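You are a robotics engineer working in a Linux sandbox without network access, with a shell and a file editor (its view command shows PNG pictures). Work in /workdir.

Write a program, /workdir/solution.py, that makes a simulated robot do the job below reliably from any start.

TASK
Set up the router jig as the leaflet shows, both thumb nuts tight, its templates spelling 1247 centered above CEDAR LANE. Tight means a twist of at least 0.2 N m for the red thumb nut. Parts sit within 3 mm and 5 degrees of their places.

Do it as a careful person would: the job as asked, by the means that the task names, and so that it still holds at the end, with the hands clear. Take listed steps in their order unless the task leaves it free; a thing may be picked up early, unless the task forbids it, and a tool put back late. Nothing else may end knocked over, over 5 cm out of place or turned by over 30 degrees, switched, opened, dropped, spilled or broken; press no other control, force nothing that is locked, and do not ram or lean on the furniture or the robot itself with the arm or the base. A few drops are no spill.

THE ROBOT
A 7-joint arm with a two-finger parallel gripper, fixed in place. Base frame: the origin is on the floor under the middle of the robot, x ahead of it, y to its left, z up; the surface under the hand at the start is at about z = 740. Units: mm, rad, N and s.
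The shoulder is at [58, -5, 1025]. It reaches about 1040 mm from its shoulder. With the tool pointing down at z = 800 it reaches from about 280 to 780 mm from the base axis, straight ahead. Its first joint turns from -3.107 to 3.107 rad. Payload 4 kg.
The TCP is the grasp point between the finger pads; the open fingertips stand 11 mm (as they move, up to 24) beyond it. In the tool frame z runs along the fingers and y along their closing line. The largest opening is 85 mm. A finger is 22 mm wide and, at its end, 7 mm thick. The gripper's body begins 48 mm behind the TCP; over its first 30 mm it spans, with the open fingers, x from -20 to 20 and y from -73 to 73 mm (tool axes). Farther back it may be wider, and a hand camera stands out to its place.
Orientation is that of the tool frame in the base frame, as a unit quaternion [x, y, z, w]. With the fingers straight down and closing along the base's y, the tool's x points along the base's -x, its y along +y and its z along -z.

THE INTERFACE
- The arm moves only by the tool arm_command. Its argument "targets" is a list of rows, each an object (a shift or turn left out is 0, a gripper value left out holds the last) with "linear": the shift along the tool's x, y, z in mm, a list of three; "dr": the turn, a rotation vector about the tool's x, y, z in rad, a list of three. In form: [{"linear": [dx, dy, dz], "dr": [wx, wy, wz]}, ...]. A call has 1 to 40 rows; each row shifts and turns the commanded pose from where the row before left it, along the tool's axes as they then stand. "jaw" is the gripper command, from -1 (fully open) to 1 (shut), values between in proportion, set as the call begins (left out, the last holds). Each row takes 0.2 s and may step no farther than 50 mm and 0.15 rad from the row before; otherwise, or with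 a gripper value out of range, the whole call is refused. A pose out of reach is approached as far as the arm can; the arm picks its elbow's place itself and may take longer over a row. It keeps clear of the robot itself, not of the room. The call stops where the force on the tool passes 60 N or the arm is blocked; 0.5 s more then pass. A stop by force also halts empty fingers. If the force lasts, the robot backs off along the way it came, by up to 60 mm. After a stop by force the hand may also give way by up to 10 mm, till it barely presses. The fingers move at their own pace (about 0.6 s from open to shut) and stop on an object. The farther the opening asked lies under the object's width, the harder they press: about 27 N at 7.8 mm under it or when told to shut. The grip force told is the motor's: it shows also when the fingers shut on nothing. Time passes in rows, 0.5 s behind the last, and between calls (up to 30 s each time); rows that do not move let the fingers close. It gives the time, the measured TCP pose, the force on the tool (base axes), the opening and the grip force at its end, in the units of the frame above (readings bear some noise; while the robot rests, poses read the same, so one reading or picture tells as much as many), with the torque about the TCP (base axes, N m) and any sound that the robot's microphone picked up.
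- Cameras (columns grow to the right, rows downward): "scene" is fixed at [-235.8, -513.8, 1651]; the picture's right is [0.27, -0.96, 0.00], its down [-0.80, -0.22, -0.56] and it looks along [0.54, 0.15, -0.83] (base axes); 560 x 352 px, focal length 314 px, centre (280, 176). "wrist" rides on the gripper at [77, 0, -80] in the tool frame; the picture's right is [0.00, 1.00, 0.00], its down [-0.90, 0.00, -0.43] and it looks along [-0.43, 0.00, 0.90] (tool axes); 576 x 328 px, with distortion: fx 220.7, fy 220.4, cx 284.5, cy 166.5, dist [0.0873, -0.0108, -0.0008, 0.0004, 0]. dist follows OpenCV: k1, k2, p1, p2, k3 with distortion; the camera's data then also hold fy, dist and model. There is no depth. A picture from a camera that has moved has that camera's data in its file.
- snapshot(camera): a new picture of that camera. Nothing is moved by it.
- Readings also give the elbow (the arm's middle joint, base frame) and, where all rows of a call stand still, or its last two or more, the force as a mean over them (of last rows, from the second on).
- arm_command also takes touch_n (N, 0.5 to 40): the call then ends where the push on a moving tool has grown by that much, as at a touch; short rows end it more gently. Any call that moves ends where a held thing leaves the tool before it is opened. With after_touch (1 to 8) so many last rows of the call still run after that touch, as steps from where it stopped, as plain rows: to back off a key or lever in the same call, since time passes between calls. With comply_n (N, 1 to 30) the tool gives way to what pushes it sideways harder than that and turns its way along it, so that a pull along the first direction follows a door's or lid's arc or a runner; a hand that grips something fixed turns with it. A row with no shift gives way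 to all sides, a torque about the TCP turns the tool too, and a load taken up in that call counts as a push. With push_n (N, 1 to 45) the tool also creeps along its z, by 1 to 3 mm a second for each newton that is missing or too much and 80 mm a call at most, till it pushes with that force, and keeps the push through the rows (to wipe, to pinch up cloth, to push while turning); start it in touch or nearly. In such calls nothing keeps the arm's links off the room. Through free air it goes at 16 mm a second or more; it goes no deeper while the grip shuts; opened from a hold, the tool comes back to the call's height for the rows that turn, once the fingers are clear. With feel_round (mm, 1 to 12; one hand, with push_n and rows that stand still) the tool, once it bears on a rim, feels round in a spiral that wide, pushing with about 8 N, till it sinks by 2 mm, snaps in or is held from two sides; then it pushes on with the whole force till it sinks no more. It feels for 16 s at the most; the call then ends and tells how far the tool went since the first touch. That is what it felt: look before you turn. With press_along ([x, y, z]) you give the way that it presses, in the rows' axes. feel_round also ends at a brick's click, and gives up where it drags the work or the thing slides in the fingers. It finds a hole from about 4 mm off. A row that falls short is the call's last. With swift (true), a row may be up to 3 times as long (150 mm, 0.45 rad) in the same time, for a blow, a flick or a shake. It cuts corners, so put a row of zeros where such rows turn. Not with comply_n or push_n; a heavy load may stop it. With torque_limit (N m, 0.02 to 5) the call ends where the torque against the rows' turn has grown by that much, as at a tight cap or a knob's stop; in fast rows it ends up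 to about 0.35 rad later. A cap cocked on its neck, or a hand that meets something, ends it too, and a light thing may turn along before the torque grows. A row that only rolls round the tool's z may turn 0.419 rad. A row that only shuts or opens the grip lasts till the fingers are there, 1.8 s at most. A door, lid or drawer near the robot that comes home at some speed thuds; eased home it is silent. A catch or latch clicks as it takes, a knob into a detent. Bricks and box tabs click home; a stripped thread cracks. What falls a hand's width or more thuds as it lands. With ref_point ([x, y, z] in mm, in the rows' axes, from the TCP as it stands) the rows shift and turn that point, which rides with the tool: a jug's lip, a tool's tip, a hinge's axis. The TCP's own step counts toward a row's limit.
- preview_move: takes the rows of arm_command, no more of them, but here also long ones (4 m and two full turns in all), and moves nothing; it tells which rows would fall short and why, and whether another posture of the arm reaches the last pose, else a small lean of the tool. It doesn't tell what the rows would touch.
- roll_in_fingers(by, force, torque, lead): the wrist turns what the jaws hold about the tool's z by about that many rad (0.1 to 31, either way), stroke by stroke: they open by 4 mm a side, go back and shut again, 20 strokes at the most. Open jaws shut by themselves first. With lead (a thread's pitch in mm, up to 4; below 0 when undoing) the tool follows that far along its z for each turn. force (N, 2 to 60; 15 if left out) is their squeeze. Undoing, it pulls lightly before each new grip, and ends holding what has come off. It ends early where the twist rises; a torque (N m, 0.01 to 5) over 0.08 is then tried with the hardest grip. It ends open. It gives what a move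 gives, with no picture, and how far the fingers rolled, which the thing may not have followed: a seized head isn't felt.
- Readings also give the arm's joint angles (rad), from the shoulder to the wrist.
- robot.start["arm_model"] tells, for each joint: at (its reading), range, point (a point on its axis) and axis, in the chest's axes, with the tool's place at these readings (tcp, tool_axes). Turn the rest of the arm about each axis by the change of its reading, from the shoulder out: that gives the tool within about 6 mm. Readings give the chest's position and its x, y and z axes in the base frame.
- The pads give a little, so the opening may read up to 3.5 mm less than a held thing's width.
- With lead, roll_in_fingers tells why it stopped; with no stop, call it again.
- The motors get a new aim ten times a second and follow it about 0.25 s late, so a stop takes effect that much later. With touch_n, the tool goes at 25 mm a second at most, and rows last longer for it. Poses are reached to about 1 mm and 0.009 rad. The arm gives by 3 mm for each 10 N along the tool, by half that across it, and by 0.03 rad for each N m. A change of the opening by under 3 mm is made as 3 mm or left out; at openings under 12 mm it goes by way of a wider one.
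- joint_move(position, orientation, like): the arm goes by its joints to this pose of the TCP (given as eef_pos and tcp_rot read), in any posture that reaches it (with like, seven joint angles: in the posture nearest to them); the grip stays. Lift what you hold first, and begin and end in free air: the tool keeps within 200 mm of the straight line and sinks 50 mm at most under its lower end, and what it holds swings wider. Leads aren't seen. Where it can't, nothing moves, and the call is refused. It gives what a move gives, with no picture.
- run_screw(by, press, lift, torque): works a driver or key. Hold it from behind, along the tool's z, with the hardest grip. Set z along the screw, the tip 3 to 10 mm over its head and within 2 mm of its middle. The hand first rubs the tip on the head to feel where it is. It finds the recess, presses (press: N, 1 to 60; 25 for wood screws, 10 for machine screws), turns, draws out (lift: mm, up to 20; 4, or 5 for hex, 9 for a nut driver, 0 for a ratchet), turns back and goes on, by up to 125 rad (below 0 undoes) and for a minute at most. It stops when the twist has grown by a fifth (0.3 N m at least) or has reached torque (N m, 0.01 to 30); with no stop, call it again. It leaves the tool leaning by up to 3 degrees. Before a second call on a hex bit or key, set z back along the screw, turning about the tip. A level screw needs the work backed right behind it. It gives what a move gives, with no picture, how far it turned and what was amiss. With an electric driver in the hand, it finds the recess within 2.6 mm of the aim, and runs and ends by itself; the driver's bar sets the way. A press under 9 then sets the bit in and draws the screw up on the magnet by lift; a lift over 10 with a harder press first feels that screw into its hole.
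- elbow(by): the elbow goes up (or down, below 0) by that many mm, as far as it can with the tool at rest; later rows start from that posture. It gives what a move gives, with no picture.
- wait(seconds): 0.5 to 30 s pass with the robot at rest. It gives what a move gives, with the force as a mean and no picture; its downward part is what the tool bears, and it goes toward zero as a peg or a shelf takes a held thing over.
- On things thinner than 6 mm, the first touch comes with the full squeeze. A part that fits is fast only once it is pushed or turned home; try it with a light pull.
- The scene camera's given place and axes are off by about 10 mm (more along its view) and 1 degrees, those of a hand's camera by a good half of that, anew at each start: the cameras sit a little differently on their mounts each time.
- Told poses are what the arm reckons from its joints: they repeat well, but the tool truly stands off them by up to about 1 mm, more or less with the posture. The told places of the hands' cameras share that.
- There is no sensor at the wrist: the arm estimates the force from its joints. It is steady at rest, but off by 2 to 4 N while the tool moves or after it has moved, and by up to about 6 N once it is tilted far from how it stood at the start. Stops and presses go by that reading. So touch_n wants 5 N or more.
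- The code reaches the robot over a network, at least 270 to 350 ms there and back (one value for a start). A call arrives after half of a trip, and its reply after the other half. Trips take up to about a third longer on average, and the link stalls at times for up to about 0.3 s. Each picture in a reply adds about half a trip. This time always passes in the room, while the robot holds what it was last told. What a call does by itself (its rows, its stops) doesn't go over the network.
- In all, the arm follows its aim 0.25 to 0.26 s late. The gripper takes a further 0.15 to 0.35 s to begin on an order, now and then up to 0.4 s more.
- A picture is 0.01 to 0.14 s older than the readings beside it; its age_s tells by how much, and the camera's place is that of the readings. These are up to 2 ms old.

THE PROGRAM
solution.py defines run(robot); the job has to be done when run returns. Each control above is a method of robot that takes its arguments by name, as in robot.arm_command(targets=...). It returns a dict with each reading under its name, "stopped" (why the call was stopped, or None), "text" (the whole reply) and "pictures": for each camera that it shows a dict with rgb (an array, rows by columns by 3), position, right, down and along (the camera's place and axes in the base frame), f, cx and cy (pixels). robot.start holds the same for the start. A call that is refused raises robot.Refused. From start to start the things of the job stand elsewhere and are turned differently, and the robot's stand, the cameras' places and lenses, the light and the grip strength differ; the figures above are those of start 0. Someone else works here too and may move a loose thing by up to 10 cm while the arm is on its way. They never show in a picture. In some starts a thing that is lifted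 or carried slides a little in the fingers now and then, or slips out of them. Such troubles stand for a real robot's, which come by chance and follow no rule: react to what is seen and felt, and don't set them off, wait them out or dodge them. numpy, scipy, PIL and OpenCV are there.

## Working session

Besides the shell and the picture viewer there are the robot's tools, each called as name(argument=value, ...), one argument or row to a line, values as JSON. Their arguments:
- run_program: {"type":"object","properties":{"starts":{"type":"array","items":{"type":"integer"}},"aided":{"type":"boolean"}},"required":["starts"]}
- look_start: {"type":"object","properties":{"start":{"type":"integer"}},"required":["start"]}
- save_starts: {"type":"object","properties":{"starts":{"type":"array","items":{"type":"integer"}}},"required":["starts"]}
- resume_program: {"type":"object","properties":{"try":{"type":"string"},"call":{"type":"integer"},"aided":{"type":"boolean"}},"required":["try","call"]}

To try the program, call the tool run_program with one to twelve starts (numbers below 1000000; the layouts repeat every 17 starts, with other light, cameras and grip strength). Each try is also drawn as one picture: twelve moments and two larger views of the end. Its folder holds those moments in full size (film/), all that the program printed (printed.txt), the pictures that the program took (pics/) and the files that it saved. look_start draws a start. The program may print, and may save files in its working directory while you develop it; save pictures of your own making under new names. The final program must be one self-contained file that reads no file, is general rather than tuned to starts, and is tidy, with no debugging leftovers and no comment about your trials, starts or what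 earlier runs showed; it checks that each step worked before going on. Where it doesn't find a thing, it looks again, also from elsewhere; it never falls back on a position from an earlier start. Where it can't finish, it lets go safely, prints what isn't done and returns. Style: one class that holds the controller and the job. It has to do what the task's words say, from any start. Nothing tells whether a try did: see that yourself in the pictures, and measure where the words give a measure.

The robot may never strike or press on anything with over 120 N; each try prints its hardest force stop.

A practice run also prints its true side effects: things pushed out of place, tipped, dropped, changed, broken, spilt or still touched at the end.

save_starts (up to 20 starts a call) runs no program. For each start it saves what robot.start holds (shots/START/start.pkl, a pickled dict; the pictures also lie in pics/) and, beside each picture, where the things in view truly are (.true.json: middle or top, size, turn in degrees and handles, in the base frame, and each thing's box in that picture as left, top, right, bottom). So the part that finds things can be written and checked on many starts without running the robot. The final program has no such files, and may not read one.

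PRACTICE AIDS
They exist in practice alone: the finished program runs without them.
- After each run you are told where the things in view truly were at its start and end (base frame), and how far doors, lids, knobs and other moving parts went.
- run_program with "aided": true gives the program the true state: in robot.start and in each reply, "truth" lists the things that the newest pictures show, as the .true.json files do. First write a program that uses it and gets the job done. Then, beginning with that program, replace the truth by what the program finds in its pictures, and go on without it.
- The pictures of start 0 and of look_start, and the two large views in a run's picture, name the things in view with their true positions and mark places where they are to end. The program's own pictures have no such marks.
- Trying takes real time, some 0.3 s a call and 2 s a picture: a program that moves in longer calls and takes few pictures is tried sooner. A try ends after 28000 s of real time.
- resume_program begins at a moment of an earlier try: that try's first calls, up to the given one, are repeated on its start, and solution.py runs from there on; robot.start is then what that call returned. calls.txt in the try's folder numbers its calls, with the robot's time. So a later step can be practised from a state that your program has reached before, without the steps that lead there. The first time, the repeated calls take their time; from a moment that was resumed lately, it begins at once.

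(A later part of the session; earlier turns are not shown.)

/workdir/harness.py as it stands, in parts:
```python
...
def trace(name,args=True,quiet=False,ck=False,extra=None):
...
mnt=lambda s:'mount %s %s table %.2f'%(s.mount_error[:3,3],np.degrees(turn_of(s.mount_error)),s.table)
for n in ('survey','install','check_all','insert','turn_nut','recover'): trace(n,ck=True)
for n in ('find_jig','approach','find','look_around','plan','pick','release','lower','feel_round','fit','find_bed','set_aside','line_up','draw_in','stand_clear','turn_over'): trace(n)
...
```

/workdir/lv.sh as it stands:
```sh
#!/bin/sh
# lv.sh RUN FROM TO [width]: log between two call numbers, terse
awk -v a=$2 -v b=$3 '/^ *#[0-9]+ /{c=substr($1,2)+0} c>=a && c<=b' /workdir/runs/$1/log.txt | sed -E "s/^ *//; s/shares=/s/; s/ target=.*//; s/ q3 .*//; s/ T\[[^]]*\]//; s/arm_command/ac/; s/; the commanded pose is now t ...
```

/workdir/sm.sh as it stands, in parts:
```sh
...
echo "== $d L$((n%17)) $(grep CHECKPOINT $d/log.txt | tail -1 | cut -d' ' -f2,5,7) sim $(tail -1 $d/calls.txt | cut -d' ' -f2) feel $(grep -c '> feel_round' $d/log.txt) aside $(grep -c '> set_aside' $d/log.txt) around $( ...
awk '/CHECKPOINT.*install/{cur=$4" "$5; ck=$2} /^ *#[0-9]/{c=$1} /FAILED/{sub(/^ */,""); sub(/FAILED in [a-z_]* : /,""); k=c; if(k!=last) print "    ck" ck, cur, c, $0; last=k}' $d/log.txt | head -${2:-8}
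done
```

```bash
cd /workdir && ./lv.sh 031_start300 163 225 150 | grep -v -E "joint_move|ac\[[0-9]+\]  ->" ; cat sv.py
```

```text
#164 520s ac[4] {jaw: 0.58} -> [462.1, 77.1, 855.0] F[-0.2, 1.2, -1.7] w18.3
#165 521s ac[1] {jaw: 1.0} -> [462.2, 76.9, 854.8] F[-0.2, 1.2, -1.6] w0.0
DROP narrow rail None (-3.74 -73.30 57.22 yaw -179.88 pitch -0.08 roll -0.01) v 141
FAILED in insert : dropped on purpose
> recover []
> look_around [<narrow rail (462.16 67.81 836.57 y89.91 t0.34)>]
#167 528s ac[1] {jaw: -1.0} -> [421.0, 179.5, 994.3] F[-0.7, -0.7, -1.2] w85.2
< fit narrow rail <(367.72 87.59 747.94 y90.63 t75.87) score=0.93 s[0.96 0.   0.67]> 
< fit narrow rail <(367.67 87.61 747.93 y90.63 t75.52) score=0.93 s[0.96 0.   0.68]> 
< fit narrow rail <(367.67 87.62 747.92 y90.63 t75.51) score=0.93 s[0.96 0.   0.66]> 
< fit narrow rail <(370.08 86.91 741.35 y90.95 t28.76) score=0.31 s[0.46 0.   0.29]> 
< fit narrow rail <(360.48 87.37 744.40 y90.19 t27.61) score=0.47 s[0.47 0.44 0.68]> 
< fit narrow rail <(362.65 91.23 744.26 y91.01 t16.17) score=0.22 s[0.22 0.41 0.35]> 
< fit narrow rail <(361.21 87.49 746.26 y90.04 t33.13) score=0.44 s[0.44 0.45 0.67]> 
< fit narrow rail <(361.07 87.50 748.25 y90.03 t78.43) score=0.47 s[0.48 0.   0.71]> 
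< fit narrow rail <(360.25 87.34 750.14 y90.07 t98.94) score=0.02 s[0.11 0.   0.65]> 
< fit narrow rail <(368.36 15.62 748.08 y90.56 t74.17) score=0.78 s[0.79 0.   0.54]> 
< fit narrow rail <(368.03 51.61 747.99 y90.62 t75.10) score=0.88 s[0.9 0.  0.6]> 
< fit narrow rail <(367.70 87.61 747.93 y90.63 t75.72) score=0.93 s[0.96 0.   0.67]> 
< fit narrow rail <(367.40 123.60 747.98 y90.63 t76.30) score=0.91 s[0.92 0.   0.66]> 
< fit narrow rail <(367.08 159.52 748.11 y90.65 t76.56) score=0.85 s[0.87 0.   0.6 ]> 
< fit narrow rail <(501.82 75.49 792.80 y89.93 t100.29) score=0.10 s[0.1  0.   0.43]> 
< fit narrow rail <(501.92 76.29 787.64 y89.81 t65.17) score=0.32 s[0.37 0.   0.44]> 
< fit narrow rail <(501.91 76.93 785.92 y89.92 t64.39) score=0.20 s[0.23 0.   0.41]> 
< fit narrow rail <(502.59 78.09 785.36 y90.08 t62.19) score=0.16 s[0.18 0.44 0.39]> 
< fit narrow rail <(496.13 77.90 789.59 y90.04 t14.28) score=0.52 s[0.53 0.2  0.63]> 
< fit narrow rail <(496.05 77.76 789.40 y90.04 t17.07) score=0.52 s[0.53 0.22 0.64]> 
< fit narrow rail <(496.69 74.75 789.40 y90.01 t41.41) score=0.52 s[0.53 0.34 0.46]> 
< fit narrow rail <(495.27 75.16 789.52 y90.03 t77.86) score=0.12 s[0.15 0.   0.49]> 
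< fit narrow rail <(496.66 75.61 789.66 y89.99 t125.76) score=0.51 s[0.52 0.   0.48]> 
< fit narrow rail <(495.87 5.53 789.56 y90.00 t20.45) score=0.43 s[0.46 0.29 0.56]> 
< fit narrow rail <(495.78 41.24 790.79 y89.96 t21.34) score=0.45 s[0.46 0.36 0.54]> 
< fit narrow rail <(496.06 77.75 789.36 y90.04 t17.20) score=0.52 s[0.53 0.22 0.64]> 
< fit narrow rail <(495.77 113.16 789.93 y89.95 t20.47) score=0.45 s[0.46 0.31 0.65]> 
< fit narrow rail <(495.64 149.06 789.69 y89.96 t24.28) score=0.42 s[0.45 0.29 0.64]> 
< fit narrow rail <(463.50 75.92 789.35 y90.13 t126.18) score=0.51 s[0.51 0.   0.47]> 
< fit narrow rail <(463.36 77.28 786.53 y90.04 t44.18) score=0.51 s[0.51 0.   0.38]> 
< fit narrow rail <(463.41 76.89 786.66 y90.02 t42.63) score=0.51 s[0.52 0.   0.38]> 
< fit narrow rail <(464.52 77.19 789.92 y90.11 t11.64) score=0.52 s[0.52 0.11 0.67]> 
< fit narrow rail <(464.35 77.49 790.10 y90.09 t8.55) score=0.52 s[0.53 0.06 0.71]> 
< fit narrow rail <(458.84 76.46 785.59 y90.18 t30.06) score=0.17 s[0.19 0.19 0.45]> 
< fit narrow rail <(457.97 76.20 787.47 y90.10 t56.72) score=0.12 s[0.16 0.5  0.47]> 
< fit narrow rail <(456.97 77.34 791.29 y89.91 t130.50) score=0.14 s[0.21 0.   0.29]> 
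< fit narrow rail <(458.32 77.73 789.87 y90.08 t115.98) score=0.14 s[0.19 0.   0.39]> 
< fit narrow rail <(465.20 5.25 788.24 y90.16 t14.29) score=0.40 s[0.42 0.38 0.52]> 
< fit narrow rail <(465.12 41.05 789.38 y90.16 t18.45) score=0.44 s[0.45 0.36 0.55]> 
< fit narrow rail <(464.39 77.40 790.01 y90.10 t9.53) score=0.52 s[0.53 0.11 0.69]> 
< fit narrow rail <(465.19 112.44 789.42 y90.15 t20.27) score=0.43 s[0.48 0.44 0.61]> 
< fit narrow rail <(464.92 148.37 788.77 y90.15 t16.98) score=0.39 s[0.43 0.38 0.61]> 
< fit narrow rail <(538.77 152.47 796.77 y89.40 t99.49) score=0.25 s[0.32 0.   0.32]> 
< fit narrow rail <(545.35 150.50 791.49 y89.93 t63.99) score=0.18 s[0.27 0.12 0.45]> 
< fit narrow rail <(539.64 149.54 789.71 y89.94 t0.86) score=0.78 s[0.83 0.31 0.73]> 
< fit narrow rail <(539.62 149.53 789.71 y89.94 t1.02) score=0.78 s[0.84 0.35 0.74]> 
< fit narrow rail <(539.60 149.53 789.70 y89.94 t1.67) score=0.78 s[0.84 0.29 0.74]> 
< fit narrow rail <(539.57 149.52 789.72 y89.94 t1.92) score=0.78 s[0.85 0.31 0.73]> 
< fit narrow rail <(538.92 151.64 794.21 y89.74 t96.41) score=0.47 s[0.5  0.   0.46]> 
< fit narrow rail <(538.70 152.15 794.06 y89.51 t69.64) score=0.19 s[0.3 0.  0.5]> 
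< fit narrow rail <(538.94 151.62 794.06 y89.74 t96.78) score=0.47 s[0.5  0.   0.45]> 
< fit narrow rail <(540.29 78.01 789.03 y90.02 t5.71) score=0.52 s[0.53 0.71 0.75]> 
< fit narrow rail <(539.56 113.67 789.65 y89.96 t2.96) score=0.84 s[0.91 0.58 0.73]> 
< fit narrow rail <(539.59 149.53 789.72 y89.94 t1.63) score=0.78 s[0.85 0.27 0.74]> 
< fit narrow rail <(539.57 185.55 789.23 y89.96 t3.15) score=0.70 s[0.8  0.35 0.68]> 
< fit narrow rail <(539.55 221.27 789.26 y89.90 t3.45) score=0.62 s[0.74 0.29 0.67]> 
< fit narrow rail <(367.65 87.61 747.92 y90.63 t75.39) score=0.93 s[0.96 0.   0.65]> 
< fit narrow rail <(367.69 87.61 747.92 y90.63 t75.70) score=0.93 s[0.96 0.   0.66]> 
< fit narrow rail <(367.40 87.60 747.85 y90.64 t73.56) score=0.93 s[0.96 0.   0.61]> 
< fit narrow rail <(360.45 84.75 732.13 y92.46 t26.79) score=0.99 s[1.   0.5  0.41]> 
< fit narrow rail <(355.26 83.29 726.05 y90.45 t27.31) score=0.03 s[0.21 0.23 0.26]> 
< fit narrow rail <(356.18 82.19 726.24 y90.49 t22.96) score=0.23 s[0.27 0.33 0.25]> 
< fit narrow rail <(354.86 84.35 730.12 y90.36 t5.93) score=0.43 s[0.44 0.41 0.34]> 
< fit narrow rail <(362.07 87.24 743.29 y91.51 t34.36) score=0.27 s[0.32 0.33 0.46]> 
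< fit narrow rail <(360.23 87.35 750.12 y90.07 t98.80) score=0.02 s[0.11 0.   0.67]> 
< fit narrow rail <(368.37 15.62 748.07 y90.56 t74.25) score=0.78 s[0.79 0.   0.54]> 
< fit narrow rail <(368.04 51.61 747.98 y90.63 t75.24) score=0.87 s[0.9 0.  0.6]> 
< fit narrow rail <(367.70 87.61 747.93 y90.63 t75.75) score=0.93 s[0.96 0.   0.67]> 
< fit narrow rail <(367.38 123.59 747.98 y90.63 t76.16) score=0.91 s[0.92 0.   0.66]> 
< fit narrow rail <(367.04 159.52 748.11 y90.65 t76.26) score=0.85 s[0.87 0.   0.61]> 
< fit narrow rail <(463.92 76.39 792.29 y90.14 t73.33) score=0.09 s[0.11 0.   0.45]> 
< fit narrow rail <(463.50 77.00 788.21 y90.06 t44.22) score=0.51 s[0.51 0.   0.34]> 
< fit narrow rail <(463.60 76.27 791.07 y90.01 t45.24) score=0.51 s[0.51 0.   0.34]> 
< fit narrow rail <(464.44 77.34 790.00 y90.10 t10.61) score=0.52 s[0.53 0.09 0.68]> 
< fit narrow rail <(464.34 77.65 790.16 y90.09 t7.55) score=0.52 s[0.53 0.05 0.7 ]> 
< fit narrow rail <(463.75 77.95 789.74 y89.96 t3.17) score=0.09 s[0.12 0.06 0.66]> 
< fit narrow rail <(457.45 76.61 790.01 y89.98 t59.76) score=0.13 s[0.18 0.59 0.42]> 
< fit narrow rail <(455.67 77.15 793.89 y90.40 t154.50) score=0.00 s[0. 0. 0.]> 
< fit narrow rail <(458.12 76.77 794.63 y90.19 t128.54) score=0.12 s[0.17 0.   0.42]> 
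< fit narrow rail <(465.21 5.27 788.21 y90.16 t15.32) score=0.40 s[0.43 0.31 0.52]> 
< fit narrow rail <(465.15 41.03 789.28 y90.15 t18.80) score=0.44 s[0.45 0.36 0.56]> 
< fit narrow rail <(464.40 77.38 790.01 y90.10 t9.62) score=0.52 s[0.53 0.09 0.69]> 
< fit narrow rail <(465.24 112.45 789.16 y90.15 t20.34) score=0.43 s[0.46 0.46 0.6 ]> 
< fit narrow rail <(464.93 148.36 788.74 y90.15 t17.04) score=0.39 s[0.43 0.4  0.61]> 
< fit narrow rail <(501.03 75.31 795.27 y89.86 t129.24) score=0.18 s[0.19 0.   0.42]> 
< fit narrow rail <(502.25 76.31 789.11 y89.83 t71.38) score=0.30 s[0.34 0.   0.47]> 
< fit narrow rail <(502.57 76.82 788.64 y89.94 t57.30) score=0.17 s[0.17 0.56 0.41]> 
< fit narrow rail <(496.50 77.66 789.58 y90.04 t0.96) score=0.05 s[0.11 0.16 0.62]> 
< fit narrow rail <(496.12 77.89 789.57 y90.04 t14.66) score=0.52 s[0.53 0.2  0.64]> 
< fit narrow rail <(496.03 77.72 789.36 y90.03 t17.64) score=0.52 s[0.53 0.22 0.65]> 
< fit narrow rail <(495.18 75.90 791.00 y89.99 t79.23) score=0.11 s[0.14 0.   0.43]> 
< fit narrow rail <(496.69 74.90 789.20 y90.00 t42.14) score=0.52 s[0.52 0.34 0.46]> 
< fit narrow rail <(495.23 74.98 789.57 y90.03 t79.74) score=0.12 s[0.15 0.   0.49]> 
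< fit narrow rail <(495.87 5.54 789.61 y90.00 t20.83) score=0.42 s[0.45 0.29 0.56]> 
< fit narrow rail <(495.80 41.28 790.81 y89.96 t21.06) score=0.45 s[0.46 0.34 0.53]> 
< fit narrow rail <(496.06 77.76 789.40 y90.04 t16.84) score=0.52 s[0.53 0.22 0.64]> 
< fit narrow rail <(495.72 113.15 789.85 y89.95 t21.71) score=0.45 s[0.46 0.31 0.66]> 
< fit narrow rail <(495.63 149.04 789.69 y89.96 t24.48) score=0.42 s[0.45 0.29 0.64]> 
< fit narrow rail <(541.84 74.43 788.86 y90.17 t105.01) score=0.24 s[0.31 0.   0.21]> 
< fit narrow rail <(543.74 73.42 790.02 y88.55 t75.92) score=0.17 s[0.19 0.   0.28]> 
< fit narrow rail <(540.32 77.95 789.07 y90.02 t6.88) score=0.51 s[0.51 0.71 0.77]> 
< fit narrow rail <(540.30 77.89 789.02 y90.02 t6.14) score=0.52 s[0.53 0.73 0.77]> 
< fit narrow rail <(540.29 77.98 789.02 y90.02 t5.89) score=0.52 s[0.53 0.73 0.78]> 
< fit narrow rail <(540.28 78.00 789.00 y90.02 t5.48) score=0.52 s[0.54 0.71 0.75]> 
< fit narrow rail <(534.56 80.68 786.51 y90.12 t33.71) score=0.21 s[0.23 0.22 0.44]> 
< fit narrow rail <(531.87 79.70 799.12 y90.01 t114.26) score=0.23 s[0.28 0.   0.39]> 
< fit narrow rail <(532.06 76.99 794.75 y89.99 t123.56) score=0.21 s[0.24 0.   0.52]> 
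< fit narrow rail <(539.33 5.91 791.37 y89.52 t2.56) score=0.77 s[0.82 0.29 0.49]> 
< fit narrow rail <(539.21 41.50 791.95 y89.76 t2.22) score=0.83 s[0.86 0.31 0.65]> 
< fit narrow rail <(540.29 78.01 789.02 y90.02 t5.85) score=0.52 s[0.53 0.73 0.75]> 
< fit narrow rail <(540.00 113.82 787.16 y90.08 t0.46) score=0.84 s[0.9  0.44 0.51]> 
< fit narrow rail <(540.02 150.64 787.59 y90.14 t2.08) score=0.77 s[0.84 0.44 0.58]> 
< fit narrow rail <(367.70 87.61 747.94 y90.63 t75.75) score=0.93 s[0.96 0.   0.68]> 
< fit narrow rail <(367.68 87.62 747.93 y90.63 t75.59) score=0.93 s[0.96 0.   0.68]> 
< fit narrow rail <(367.66 87.61 747.92 y90.63 t75.44) score=0.93 s[0.96 0.   0.66]> 
< fit narrow rail <(367.73 87.55 747.32 y90.74 t60.47) score=0.59 s[0.59 0.   0.61]> 
< fit narrow rail <(365.51 87.17 748.71 y90.96 t27.06) score=0.92 s[0.93 0.   0.66]> 
< fit narrow rail <(360.37 87.38 744.15 y90.23 t27.59) score=0.46 s[0.47 0.45 0.67]> 
< fit narrow rail <(361.15 87.50 746.16 y90.02 t33.04) score=0.44 s[0.45 0.44 0.66]> 
< fit narrow rail <(360.95 87.51 748.24 y90.03 t79.73) score=0.47 s[0.48 0.   0.71]> 
< fit narrow rail <(360.73 87.48 748.49 y90.05 t82.87) score=0.46 s[0.47 0.   0.73]> 
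< fit narrow rail <(368.35 15.62 748.07 y90.56 t74.06) score=0.78 s[0.79 0.   0.54]> 
< fit narrow rail <(368.04 51.62 748.00 y90.62 t75.15) score=0.88 s[0.9 0.  0.6]> 
< fit narrow rail <(367.69 87.61 747.93 y90.63 t75.67) score=0.93 s[0.96 0.   0.67]> 
< fit narrow rail <(367.39 123.59 747.97 y90.63 t76.29) score=0.91 s[0.93 0.   0.66]> 
< fit narrow rail <(367.08 159.52 748.12 y90.65 t76.54) score=0.85 s[0.87 0.   0.6 ]> 
< fit narrow rail <(367.65 87.63 747.89 y90.64 t75.45) score=0.92 s[0.96 0.   0.66]> 
< fit narrow rail <(367.70 87.61 747.93 y90.63 t75.74) score=0.93 s[0.96 0.   0.68]> 
< fit narrow rail <(367.65 87.60 747.90 y90.63 t75.45) score=0.92 s[0.96 0.   0.64]> 
< fit narrow rail <(358.15 94.09 726.98 y91.45 t33.49) score=0.61 s[0.62 0.34 0.39]> 
< fit narrow rail <(355.58 94.37 722.17 y90.39 t35.85) score=0.26 s[0.37 0.19 0.32]> 
< fit narrow rail <(355.06 94.75 721.20 y90.75 t10.85) score=0.18 s[0.21 0.44 0.32]> 
< fit narrow rail <(355.57 92.26 723.02 y90.45 t7.71) score=0.19 s[0.22 0.47 0.39]> 
< fit narrow rail <(355.31 89.58 728.95 y89.73 t60.78) score=0.17 s[0.23 0.33 0.24]> 
< fit narrow rail <(360.73 87.49 748.40 y90.06 t82.12) score=0.47 s[0.47 0.   0.74]> 
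< fit narrow rail <(368.41 15.63 748.08 y90.56 t74.53) score=0.78 s[0.79 0.   0.54]> 
< fit narrow rail <(368.05 51.62 747.99 y90.63 t75.25) score=0.87 s[0.9 0.  0.6]> 
< fit narrow rail <(367.71 87.61 747.93 y90.63 t75.76) score=0.93 s[0.96 0.   0.67]> 
< fit narrow rail <(367.40 123.59 747.97 y90.63 t76.37) score=0.91 s[0.93 0.   0.66]> 
< fit narrow rail <(367.05 159.52 748.10 y90.65 t76.37) score=0.85 s[0.87 0.   0.61]> 
< find  <narrow rail (367.70 87.61 747.93 y90.63 t75.72) score=0.73> 
< locate   (-8.85 -111.54 -30.72 yaw -179.35 pitch 0.02 roll -90.08)
< plan  <hold=(-0.00 -18.46 14.06 y90.00 t94.06) opening=50.00 depth=8.50 cost=22.38> 
#181 575s ac[5] {jaw: -0.18} -> [352.5, 87.0, 806.8] F[-1.6, 1.2, -1.1] w50.5
< fit narrow rail <(369.33 87.35 747.22 y90.72 t90.07) score=1.00 s[1.   0.   0.51]> 
#183 577s ac[2] {touch_n: 12.0} -> [353.8, 87.2, 784.2] F[-1.8, 1.9, -1.1] w50.5
#184 580s ac[6] {touch_n: 6.0} -> [355.9, 87.0, 768.7] F[-1.0, 1.6, 0.2] w50.5
TEXT stopped in row 6: TOUCH
#186 583s ac[1] {jaw: 1.0} -> [355.2, 86.7, 771.8] F[-0.9, 1.3, 0.9] w0.0
#187 585s ac[1] {jaw: -0.18} -> [354.8, 87.1, 771.0] F[-1.2, 0.8, -1.1] w50.5
FAILED in pick : the fingers did not close on it
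#189 588s ac[5] {jaw: -1.0} -> [461.2, 187.4, 848.8] F[-1.0, 0.2, -2.5] w85.2
< find  <narrow rail (369.33 87.08 748.35 y90.72 t90.07) score=0.73> 
< locate   (-8.12 -111.85 -29.55 yaw -179.31 pitch 0.15 roll -86.34)
< plan  <hold=(-0.00 -18.46 14.06 y90.00 t94.06) opening=50.00 depth=8.50 cost=27.12> 
#199 623s ac[4] {jaw: -0.18} -> [355.5, 86.5, 809.2] F[-0.6, 1.6, -0.5] w50.5
< fit narrow rail <(368.90 87.63 747.69 y90.74 t86.33) score=0.95 s[0.95 0.   0.5 ]> 
#201 625s ac[2] {touch_n: 12.0} -> [355.7, 86.1, 785.9] F[-0.8, 1.0, -0.5] w50.5
#202 627s ac[6] {touch_n: 6.0} -> [356.1, 86.5, 768.9] F[-0.2, 0.4, -0.7] w50.5
#203 629s ac[1] {jaw: 1.0} -> [357.7, 85.8, 771.2] F[-0.1, -0.3, 4.6] w0.0
#204 631s ac[1] {jaw: -0.18} -> [357.9, 85.6, 770.7] F[0.0, 0.5, -1.1] w50.5
FAILED in pick : the fingers did not close on it
#206 635s ac[5] {jaw: -1.0} -> [461.7, 187.5, 849.0] F[-0.3, 1.2, -0.8] w85.2
< find  <narrow rail (369.02 86.35 749.52 y90.76 t86.33) score=0.73> 
< locate   (-7.34 -107.51 -31.31 yaw -179.38 pitch 0.07 roll -91.14)
< plan  <hold=(-0.00 -18.46 14.06 y90.00 t94.06) opening=50.00 depth=8.50 cost=32.68> 
#218 671s ac[5] {jaw: -0.18} -> [354.9, 85.1, 805.4] F[-1.3, 0.2, -1.6] w50.5
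< fit narrow rail <(373.37 85.95 746.87 y90.69 t91.13) score=0.97 s[0.97 0.   0.48]> 
#220 674s ac[2] {touch_n: 12.0} -> [357.2, 85.3, 782.6] F[-1.6, 0.6, -0.9] w50.5
#221 676s ac[6] {touch_n: 6.0} -> [358.3, 85.7, 769.0] F[-1.1, 0.6, -1.0] w50.5
TEXT stopped in row 6: TOUCH
#224 681s ac[5] {jaw: -1.0} -> [461.9, 188.0, 847.9] F[-1.2, 0.3, 0.3] w85.2
"""sv.py run:call ... : the first wrist pictures at or after these calls"""
import sys
from show import *
from harness import records
import glob
ims=[];C={}
for a in sys.argv[2:]:
    run,n=a.split(':'); run=glob.glob('runs/%s_start%s'%tuple(run.split('_')))[0]; n=int(n)
    if run not in C: C[run]=(records(run),int(open(run+'/log.txt').read().split('#')[1].split()[0])-1)
    R,first=C[run]
    while R[n-first][0]!='snapshot': n+=1
    im=np.ascontiguousarray(np.array(R[n-first][2]['pictures']['wrist']['rgb'])[:,:,::-1]); im=(255*(im/255)**0.75).astype(np.uint8)
    cv2.putText(im,'%s %d'%(run[14:],n),(5,22),0,0.7,(0,255,255),2); ims.append(im)
sheet(ims,int(sys.argv[1]),'v/a.png')
```

```bash
cd /workdir && sed -i 's/^for n in/for n in/' harness.py; tail -22 harness.py | cut -c1-220; python sv.py 2 031_300:168 031_300:182 031_302:173 031_311:226 031_308:72 031_307:290
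```

```text
def offline(run,n):
    """job object at checkpoint n with all views of the run (by call number)"""
    R=records('/workdir/runs/'+run); j=RouterJigJob.__new__(RouterJigJob); vars(j).update(pickle.load(open('/workdir/runs/%s/ck_%d.pkl'%(run,n),'rb')))
    j.__dict__.setdefault('balance',np.ones(3,np.float32))
    first=int(open('/workdir/runs/%s/log.txt'%run).read().split('#')[1].split()[0])-1
    V={}; st=R[0][2]
    for i,(name,k,r) in enumerate(R):
        if name=='snapshot':
            if 'wrist' in r['pictures']: V[i+first]=j.view_of(r['pictures']['wrist'],st['width'])
        else: st=r
    j.state=st
    return j,V
def rpy(p):
    a=Rotation.from_matrix(p[:3,:3]).as_euler('ZYX',degrees=True); return '(%.2f %.2f %.2f yaw %.2f pitch %.2f roll %.2f)'%(*p[:3,3],*a)

def replay(run):
    """rerun the code on the recorded replies, writing checkpoints into the run's folder"""
    os.chdir('/workdir/runs/'+run); j=Dev(Replay('.'),record=False,out='/tmp/replay.txt')
    try: j.work()
    except (Replay.End,Exception) as e: print('ended',repr(e))
    os.chdir('/workdir')
trace('check_jig',extra=lambda s:'jig '+rpy(s.jig))
```

View /workdir/v/a.png

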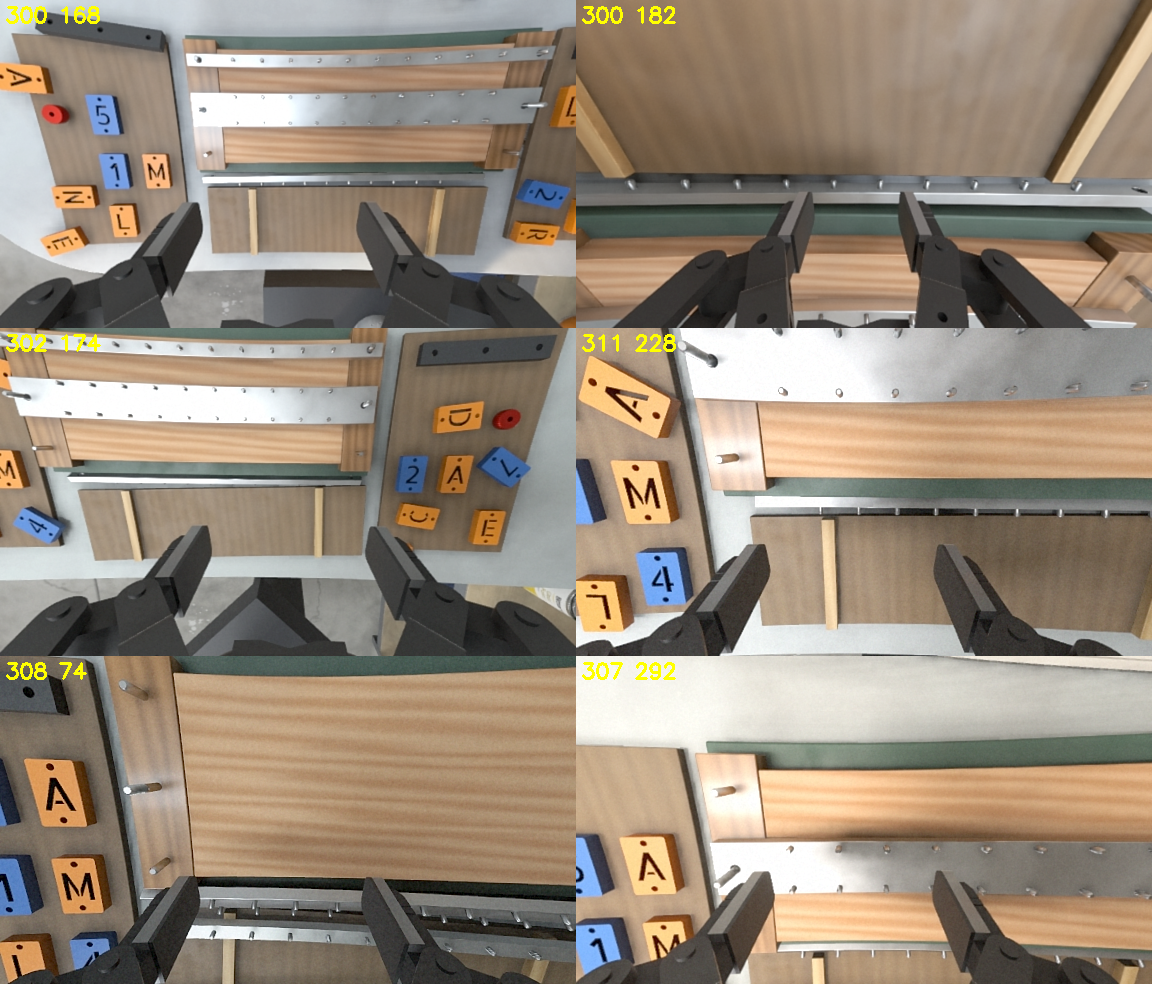

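```bash
cd /workdir && grep -n "trace(" harness.py | cut -c1-250 | head; cat >> harness.py <<'E'
trace('find_fallen_rail',args=False,quiet=True)
E
F='grep -v -E joint_move|ac\[[0-9]+\]..->|^<.fit|jaw:.-1.0'; ./lv.sh 031_start303 109 175 150 | $F;  echo; ./lv.sh 031_start306 117 200 150 | $F; python sv.py 2 031_303:123 031_303:134 031_306:132 031_306:147 031_305:138 031_305:250
```

```text
65:def trace(name,args=True,quiet=False,ck=False,extra=None):
81:for n in ('survey','install','check_all','insert','turn_nut','recover'): trace(n,ck=True)
82:for n in ('find_jig','approach','find','look_around','plan','pick','release','lower','feel_round','fit','find_bed','set_aside','line_up','draw_in','stand_clear','turn_over'): trace(n)
83:trace('check_grip',extra=lambda s:'grip '+rpy(FINGERS_DOWN@s.held.grip)+' in jig '+rpy(inverse(s.jig)@s.tool()@s.held.grip))
84:trace('measure',args=False,quiet=True)
85:trace('locate',extra=lambda s:' '.join(rpy(inverse(s.jig)@s.lastm.pose).split()))
86:trace('settle',extra=lambda s:ps(s.tool()))
87:trace('note',args=False,quiet=True,extra=lambda s:' '.join('%s(%.0f,%.0f,%.0f,t%.0f)'%(p.sign or p.kind[:2],*(inverse(s.jig)@p.pose)[:3,3],np.degrees(tilt_of(p.pose))) for p in s.loose)); trace('calibrate',args=False,quiet=True,extra=mnt); trace('
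109:trace('check_jig',extra=lambda s:'jig '+rpy(s.jig))
#109 310s ac[1] {jaw: 1.0} -> [484.0, -362.2, 853.4] F[0.0, -1.7, 0.6] w0.0
DROP narrow rail None (-11.21 -21.93 59.53 yaw -179.87 pitch -0.14 roll -0.01) v 93
FAILED in insert : dropped on purpose
> recover []
> look_around [<narrow rail (483.73 -362.48 837.49 y45.03 t0.02)>]
< find  <narrow rail (449.21 -348.72 813.94 y44.96 t77.41) score=0.50> 
< locate   (5.63 -16.14 38.01 yaw -179.95 pitch -0.16 roll 95.08)
< plan  <hold=(0.00 17.75 19.02 y-90.00 t108.38) opening=50.00 depth=8.50 cost=17.65> 
#123 346s ac[5] {jaw: -0.18} -> [477.4, -375.5, 868.5] F[-0.2, -1.1, 1.2] w50.0
< find  <narrow rail (451.71 -349.64 816.30 y45.02 t95.09) score=0.50> 
< locate   (4.38 -15.96 37.42 yaw -179.96 pitch -0.17 roll 95.87)
< plan  <hold=(0.00 17.75 19.02 y-90.00 t108.38) opening=50.00 depth=8.50 cost=17.70> 
#133 362s ac[5] {jaw: -0.18} -> [478.6, -375.9, 868.3] F[-0.8, -1.5, 2.1] w50.0
#135 364s ac[2] {touch_n: 12.0} -> [472.0, -367.9, 847.0] F[0.9, -1.7, 2.4] w50.0
#136 366s ac[6] {touch_n: 6.0} -> [467.6, -364.3, 831.3] F[1.4, -0.8, 2.0] w50.0
#137 368s ac[1] {jaw: 1.0} -> [467.7, -364.2, 831.2] F[1.3, -0.7, 2.0] w0.0
#138 370s ac[1] {jaw: -0.18} -> [467.7, -364.2, 831.2] F[1.4, -0.7, 2.0] w50.4
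FAILED in pick : the fingers did not close on it
< find  <narrow rail (452.72 -348.89 815.71 y45.01 t95.87) score=0.50> 
< locate   (1.83 -15.83 37.46 yaw -179.93 pitch -0.17 roll 95.67)
< plan  <hold=(0.00 17.75 19.02 y-90.00 t108.38) opening=50.00 depth=8.50 cost=22.68> 
#148 386s ac[5] {jaw: -0.18} -> [480.6, -373.8, 868.5] F[-0.8, -1.1, 0.6] w50.4
#150 388s ac[2] {touch_n: 12.0} -> [473.5, -366.2, 846.9] F[0.9, -1.3, 0.1] w50.4
#151 390s ac[6] {touch_n: 6.0} -> [469.4, -362.7, 831.8] F[1.3, -1.6, 0.3] w50.4
#152 392s ac[1] {jaw: 1.0} -> [469.6, -362.7, 831.8] F[1.2, -1.5, 0.2] w0.0
#153 393s ac[1] {jaw: -0.18} -> [469.6, -362.7, 831.8] F[1.1, -1.5, 0.2] w50.4
FAILED in pick : the fingers did not close on it
< find  <narrow rail (454.61 -347.18 815.74 y45.04 t95.68) score=0.50> 
< locate   (-0.32 -16.45 37.10 yaw 179.98 pitch -0.30 roll 98.67)
< plan  <hold=(0.00 22.50 -5.00 y0.00 t90.00) opening=20.00 depth=8.50 cost=26.36> 
#164 414s ac[1] {jaw: 0.53} -> [458.3, -348.5, 877.7] F[0.1, -0.3, -0.4] w20.4
#166 416s ac[2] {touch_n: 12.0} -> [456.4, -346.1, 855.1] F[0.5, -1.5, 1.0] w20.4
#167 418s ac[6] {touch_n: 6.0} -> [453.8, -344.5, 838.9] F[1.6, -0.8, 0.3] w20.4
#168 420s ac[1] {jaw: 1.0} -> [453.9, -344.5, 839.0] F[1.7, -0.8, 0.4] w0.0
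#169 421s ac[1] {jaw: 0.53} -> [453.9, -344.5, 839.0] F[1.6, -0.7, 0.4] w20.0
FAILED in pick : the fingers did not close on it
< find  <narrow rail (455.69 -345.22 815.39 y44.95 t98.67) score=0.50> 

#117 357s ac[1] {jaw: 1.0} -> [403.3, -366.9, 855.9] F[1.5, 0.4, -1.1] w0.0
DROP narrow rail None (1.99 -1.35 61.32 yaw 179.99 pitch 0.02 roll -0.00) v 33
FAILED in insert : dropped on purpose
> recover []
> look_around [<narrow rail (403.62 -366.53 839.99 y45.18 t0.11)>]
< find  <narrow rail (407.42 -367.26 799.41 y44.98 t73.80) score=0.61> 
< locate   (0.45 14.86 19.24 yaw -179.96 pitch 0.07 roll 74.21)
< plan  <hold=(0.00 13.40 22.87 y-90.00 t122.70) opening=50.00 depth=8.50 cost=12.73> 
#131 404s ac[5] {jaw: -0.18} -> [428.3, -389.6, 855.1] F[1.6, 0.4, -1.9] w50.0
#133 407s ac[2] {touch_n: 12.0} -> [422.9, -384.0, 833.3] F[1.5, -0.3, -0.1] w50.0
#134 409s ac[6] {touch_n: 6.0} -> [420.1, -381.6, 817.9] F[0.6, -1.1, -1.1] w50.0
#135 411s ac[1] {jaw: 1.0} -> [420.6, -381.1, 818.6] F[1.8, -2.3, -1.7] w0.0
#136 413s ac[1] {jaw: -0.18} -> [420.6, -381.1, 818.5] F[0.9, -0.2, -1.3] w50.3
FAILED in pick : the fingers did not close on it
< find  <narrow rail (406.91 -368.06 798.40 y45.03 t74.21) score=0.61> 
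< locate   (31.91 -2.10 8.89 yaw 165.23 pitch 0.01 roll -0.01)
< plan  <hold=(0.00 13.40 22.87 y-90.00 t122.70) opening=50.00 depth=8.50 cost=17.91> 
#146 428s ac[4] {jaw: -0.18} -> [431.1, -390.0, 854.0] F[1.3, -1.9, -0.2] w50.3
#148 430s ac[2] {touch_n: 12.0} -> [425.5, -383.5, 832.1] F[1.2, -0.8, 0.0] w50.3
#149 432s ac[6] {touch_n: 6.0} -> [421.5, -381.5, 816.0] F[2.0, 1.5, -1.7] w50.3
#150 435s ac[1] {jaw: 1.0} -> [421.8, -381.1, 816.4] F[1.0, -1.0, -3.4] w0.0
#151 437s ac[1] {jaw: -0.18} -> [422.0, -381.2, 816.6] F[1.5, -1.0, -1.7] w48.5
FAILED in pick : the fingers did not close on it
< find  <narrow rail (407.72 -366.64 798.08 y45.02 t77.14) score=0.61> 
< locate   (-172.23 -57.19 26.62 yaw -70.08 pitch 5.34 roll 4.96)
< plan  <hold=(0.00 13.40 22.87 y-90.00 t122.70) opening=50.00 depth=8.50 cost=22.94> 
#161 452s ac[5] {jaw: -0.18} -> [431.8, -390.6, 854.7] F[1.1, 0.2, -1.3] w50.3
#163 455s ac[2] {touch_n: 12.0} -> [426.0, -384.1, 832.1] F[-0.1, -0.5, -1.4] w50.3
#164 457s ac[6] {touch_n: 6.0} -> [422.1, -380.2, 816.0] F[1.2, 0.2, -0.3] w50.3
#165 459s ac[1] {jaw: 1.0} -> [422.2, -379.8, 815.9] F[0.8, 0.0, 0.4] w0.0
#166 460s ac[1] {jaw: -0.18} -> [422.3, -380.2, 816.5] F[-0.2, -0.3, 0.5] w50.0
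FAILED in pick : the fingers did not close on it
< find  <narrow rail (408.18 -366.52 798.08 y45.00 t77.41) score=0.61> 
< locate   (31.17 -4.23 0.70 yaw 163.24 pitch 0.01 roll -0.01)
< plan  <hold=(0.00 13.40 22.87 y-90.00 t122.70) opening=50.00 depth=8.50 cost=28.37> 
#176 477s ac[5] {jaw: -0.18} -> [436.3, -389.9, 852.6] F[0.7, 1.3, -2.5] w50.0
< find  <narrow rail (409.69 -364.55 798.87 y45.10 t80.88) score=0.61> 
< locate   (-3.41 14.55 18.78 yaw -179.96 pitch 0.08 roll 76.84)
< plan  <hold=(0.00 13.40 22.87 y-90.00 t122.70) opening=50.00 depth=8.50 cost=28.19> 
#186 492s ac[5] {jaw: -0.18} -> [432.7, -387.3, 853.6] F[2.7, 0.7, -0.8] w50.3
#188 495s ac[2] {touch_n: 12.0} -> [426.8, -382.6, 832.2] F[0.5, -0.4, 0.1] w50.3
#189 497s ac[6] {touch_n: 6.0} -> [423.2, -378.7, 816.2] F[0.0, -0.7, -0.9] w50.3
#190 499s ac[1] {jaw: 1.0} -> [423.3, -378.7, 816.6] F[0.8, -0.5, 0.4] w0.0
#191 500s ac[1] {jaw: -0.18} -> [423.3, -378.7, 816.5] F[1.4, 1.3, -0.5] w50.3
FAILED in pick : the fingers did not close on it
< find  <narrow rail (409.42 -365.10 797.95 y45.03 t76.84) score=0.61> 
< locate   (-5.77 13.68 18.36 yaw -179.93 pitch -0.06 roll 86.86)
< plan  <hold=(-7.09 21.43 -5.00 y17.19 t90.00) opening=20.00 depth=8.50 cost=28.71> 
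```

View /workdir/v/a.png

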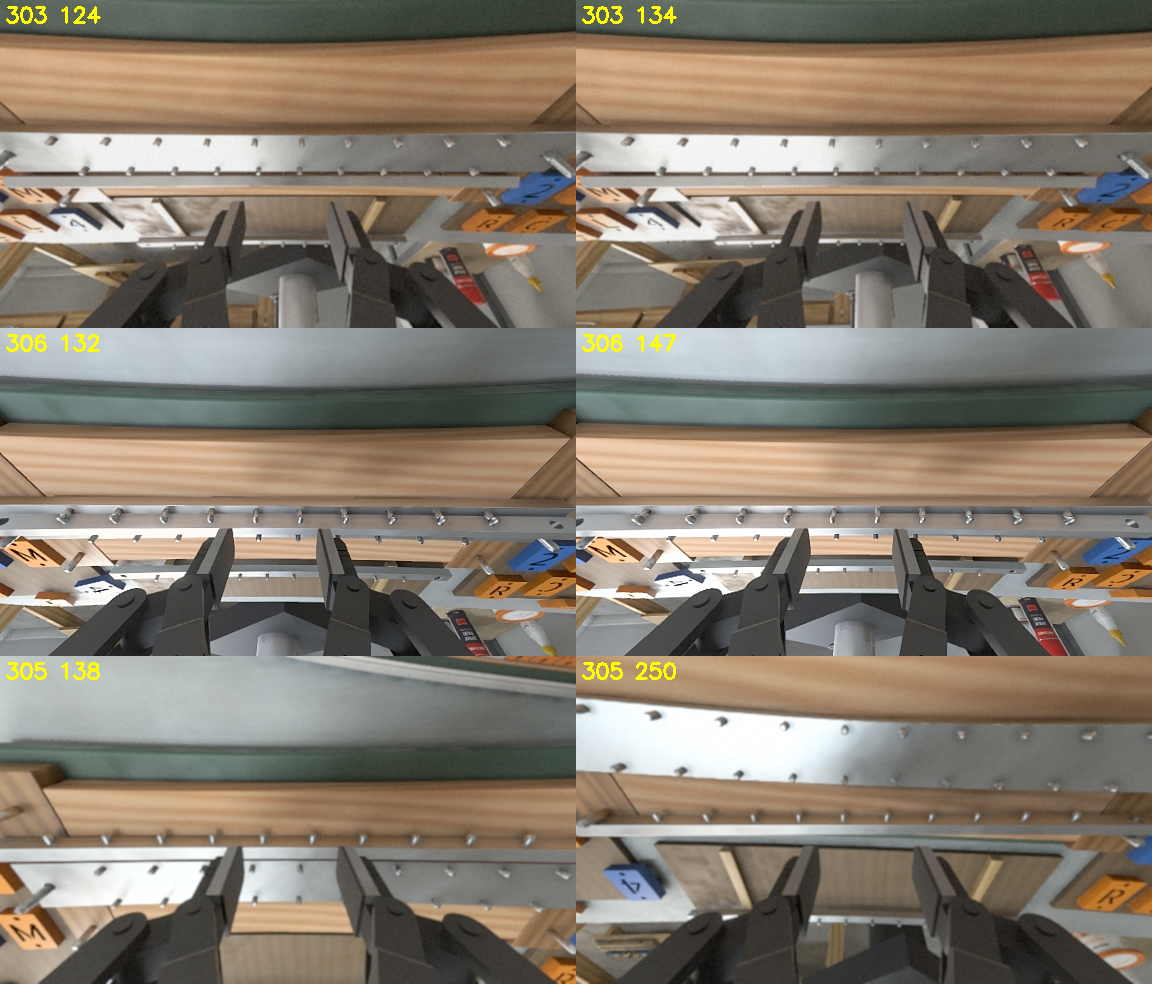

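```bash
cd /workdir && for n in 303 305 306 307 309 311; do echo == $n; grep -E "^ *(< locate|< plan|FAILED in (pick|approach|set_aside)|DROP|< release|> set_aside|< pick)" runs/031_start$n/log.txt | sed -E 's/^ *//; s/ opening.*//; s/pitch [-0-9.]+ //; s/FAILED in [a-z_]* : //' | awk '/DROP/{p=1} p' | awk '{a[NR]=$0} END{for(i=1;i<=NR;i++) if(a[i] ~ /set_aside/ && a[i-1] ~ /plan/) print a[i-2] " | " a[i-1] " | " a[i+1] " | " a[i+2]}' | cut -c1-260; done
```

```text
== 303
< locate   (1.10 -70.31 11.41 yaw -0.90 roll 0.00) | < plan  <hold=(-0.00 -0.00 15.50 y180.00 t180.00) | < release  <narrow rail (349.77 -215.48 757.95 y-135.43 t0.48)>  | < locate   (-18.70 -183.79 -15.79 yaw -0.32 roll 0.00)
== 305
< locate   (-48.74 -12.48 -6.84 yaw 156.74 roll 51.09) | < plan  <hold=(-0.00 -18.46 14.06 y90.00 t94.06) | < release  <narrow rail (498.23 -313.27 810.52 y-135.29 t31.06)>  | < locate   (-16.42 -66.28 11.13 yaw 172.03 roll -0.01)
< locate   (-4.47 -11.65 -4.29 yaw 145.20 roll 22.61) | < plan  <hold=(0.00 18.46 14.06 y-90.00 t94.06) | < release  <narrow rail (497.77 -312.64 810.36 y45.59 t31.64)>  | < locate   (-2.18 -55.31 34.67 yaw -177.49 roll 50.85)
< locate   (-2.52 -53.87 8.11 yaw -177.40 roll 88.98) | < plan  <hold=(-0.00 22.50 -5.00 y180.00 t90.00) | < release  <narrow rail (407.93 -226.74 767.72 y-135.26 t49.73)>  | < locate   (-144.57 -254.65 -4.65 yaw 159.69 roll -0.01)
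== 306
< locate   (-5.77 13.68 18.36 yaw -179.93 roll 86.86) | < plan  <hold=(-7.09 21.43 -5.00 y17.19 t90.00) | < release  <narrow rail (230.83 -191.55 768.77 y-135.15 t49.95)>  | < locate   (0.07 -132.88 -12.27 yaw 179.99 roll -0.00)
< locate   (0.57 -151.42 -12.17 yaw 179.32 roll -0.00) | < plan  <hold=(0.00 -0.00 23.70 y-90.00 t180.00) | < release  <narrow rail (266.08 -228.10 766.91 y44.82 t0.22)>  | < locate   (1.08 -184.16 -12.22 yaw 179.79 roll -0.00)
== 307
< locate   (-209.94 -56.23 5.38 yaw 95.97 roll -0.05) | < plan  <hold=(0.00 -0.00 23.70 y-90.00 t180.00) | < release  <narrow rail (310.35 84.14 765.46 y90.57 t0.26)>  | < locate   (145.75 -179.21 -30.11 yaw -175.42 roll -30.95)
< locate   (-154.52 -104.02 -32.70 yaw -179.29 roll 0.01) | < plan  <hold=(-0.00 -5.00 23.70 y90.00 t180.00) | < release  <narrow rail (382.11 87.84 768.50 y-89.54 t0.00)>  | < locate   (-7.93 -102.82 -16.17 yaw -0.20 roll -0.01)
< locate   (-9.99 -103.17 -25.60 yaw 0.02 roll -0.01) | < plan  <hold=(-0.00 -9.00 23.70 y90.00 t180.00) | < release  <narrow rail (382.43 87.95 769.00 y-89.66 t0.00)>  | < locate   (-7.10 -101.36 -3.55 yaw 0.41 roll -0.04)
< locate   (143.03 -181.01 -28.97 yaw -172.39 roll -27.49) | < plan  <hold=(0.00 6.89 25.37 y-90.00 t137.03) | there is no room to put it down | > set_aside []
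== 309
< locate   (9.53 -117.52 -28.45 yaw -177.99 roll -0.00) | < plan  <hold=(0.00 -0.00 23.70 y-90.00 t180.00) | < release  <narrow rail (252.66 -230.58 766.90 y48.06 t0.20)>  | < locate   (12.18 -191.59 -12.04 yaw -176.83 roll -0.00)
< locate   (5.33 -119.69 -30.79 yaw -176.79 roll 91.72) | < plan  <hold=(0.00 22.50 -5.00 y0.00 t90.00) | < release  <narrow rail (253.15 -230.63 769.28 y-131.58 t49.96)>  | < locate   (-71.72 -206.36 -76.39 yaw 177.47 roll -17.05)
== 311
< locate   (8.17 -29.57 10.20 yaw 0.16 roll 0.01) | < plan  <hold=(-0.00 -5.00 23.70 y90.00 t180.00) | < release  <narrow rail (230.77 -273.53 765.62 y-134.67 t0.11)>  | < locate   (44.73 -200.62 -9.42 yaw 155.20 roll -0.01)
```

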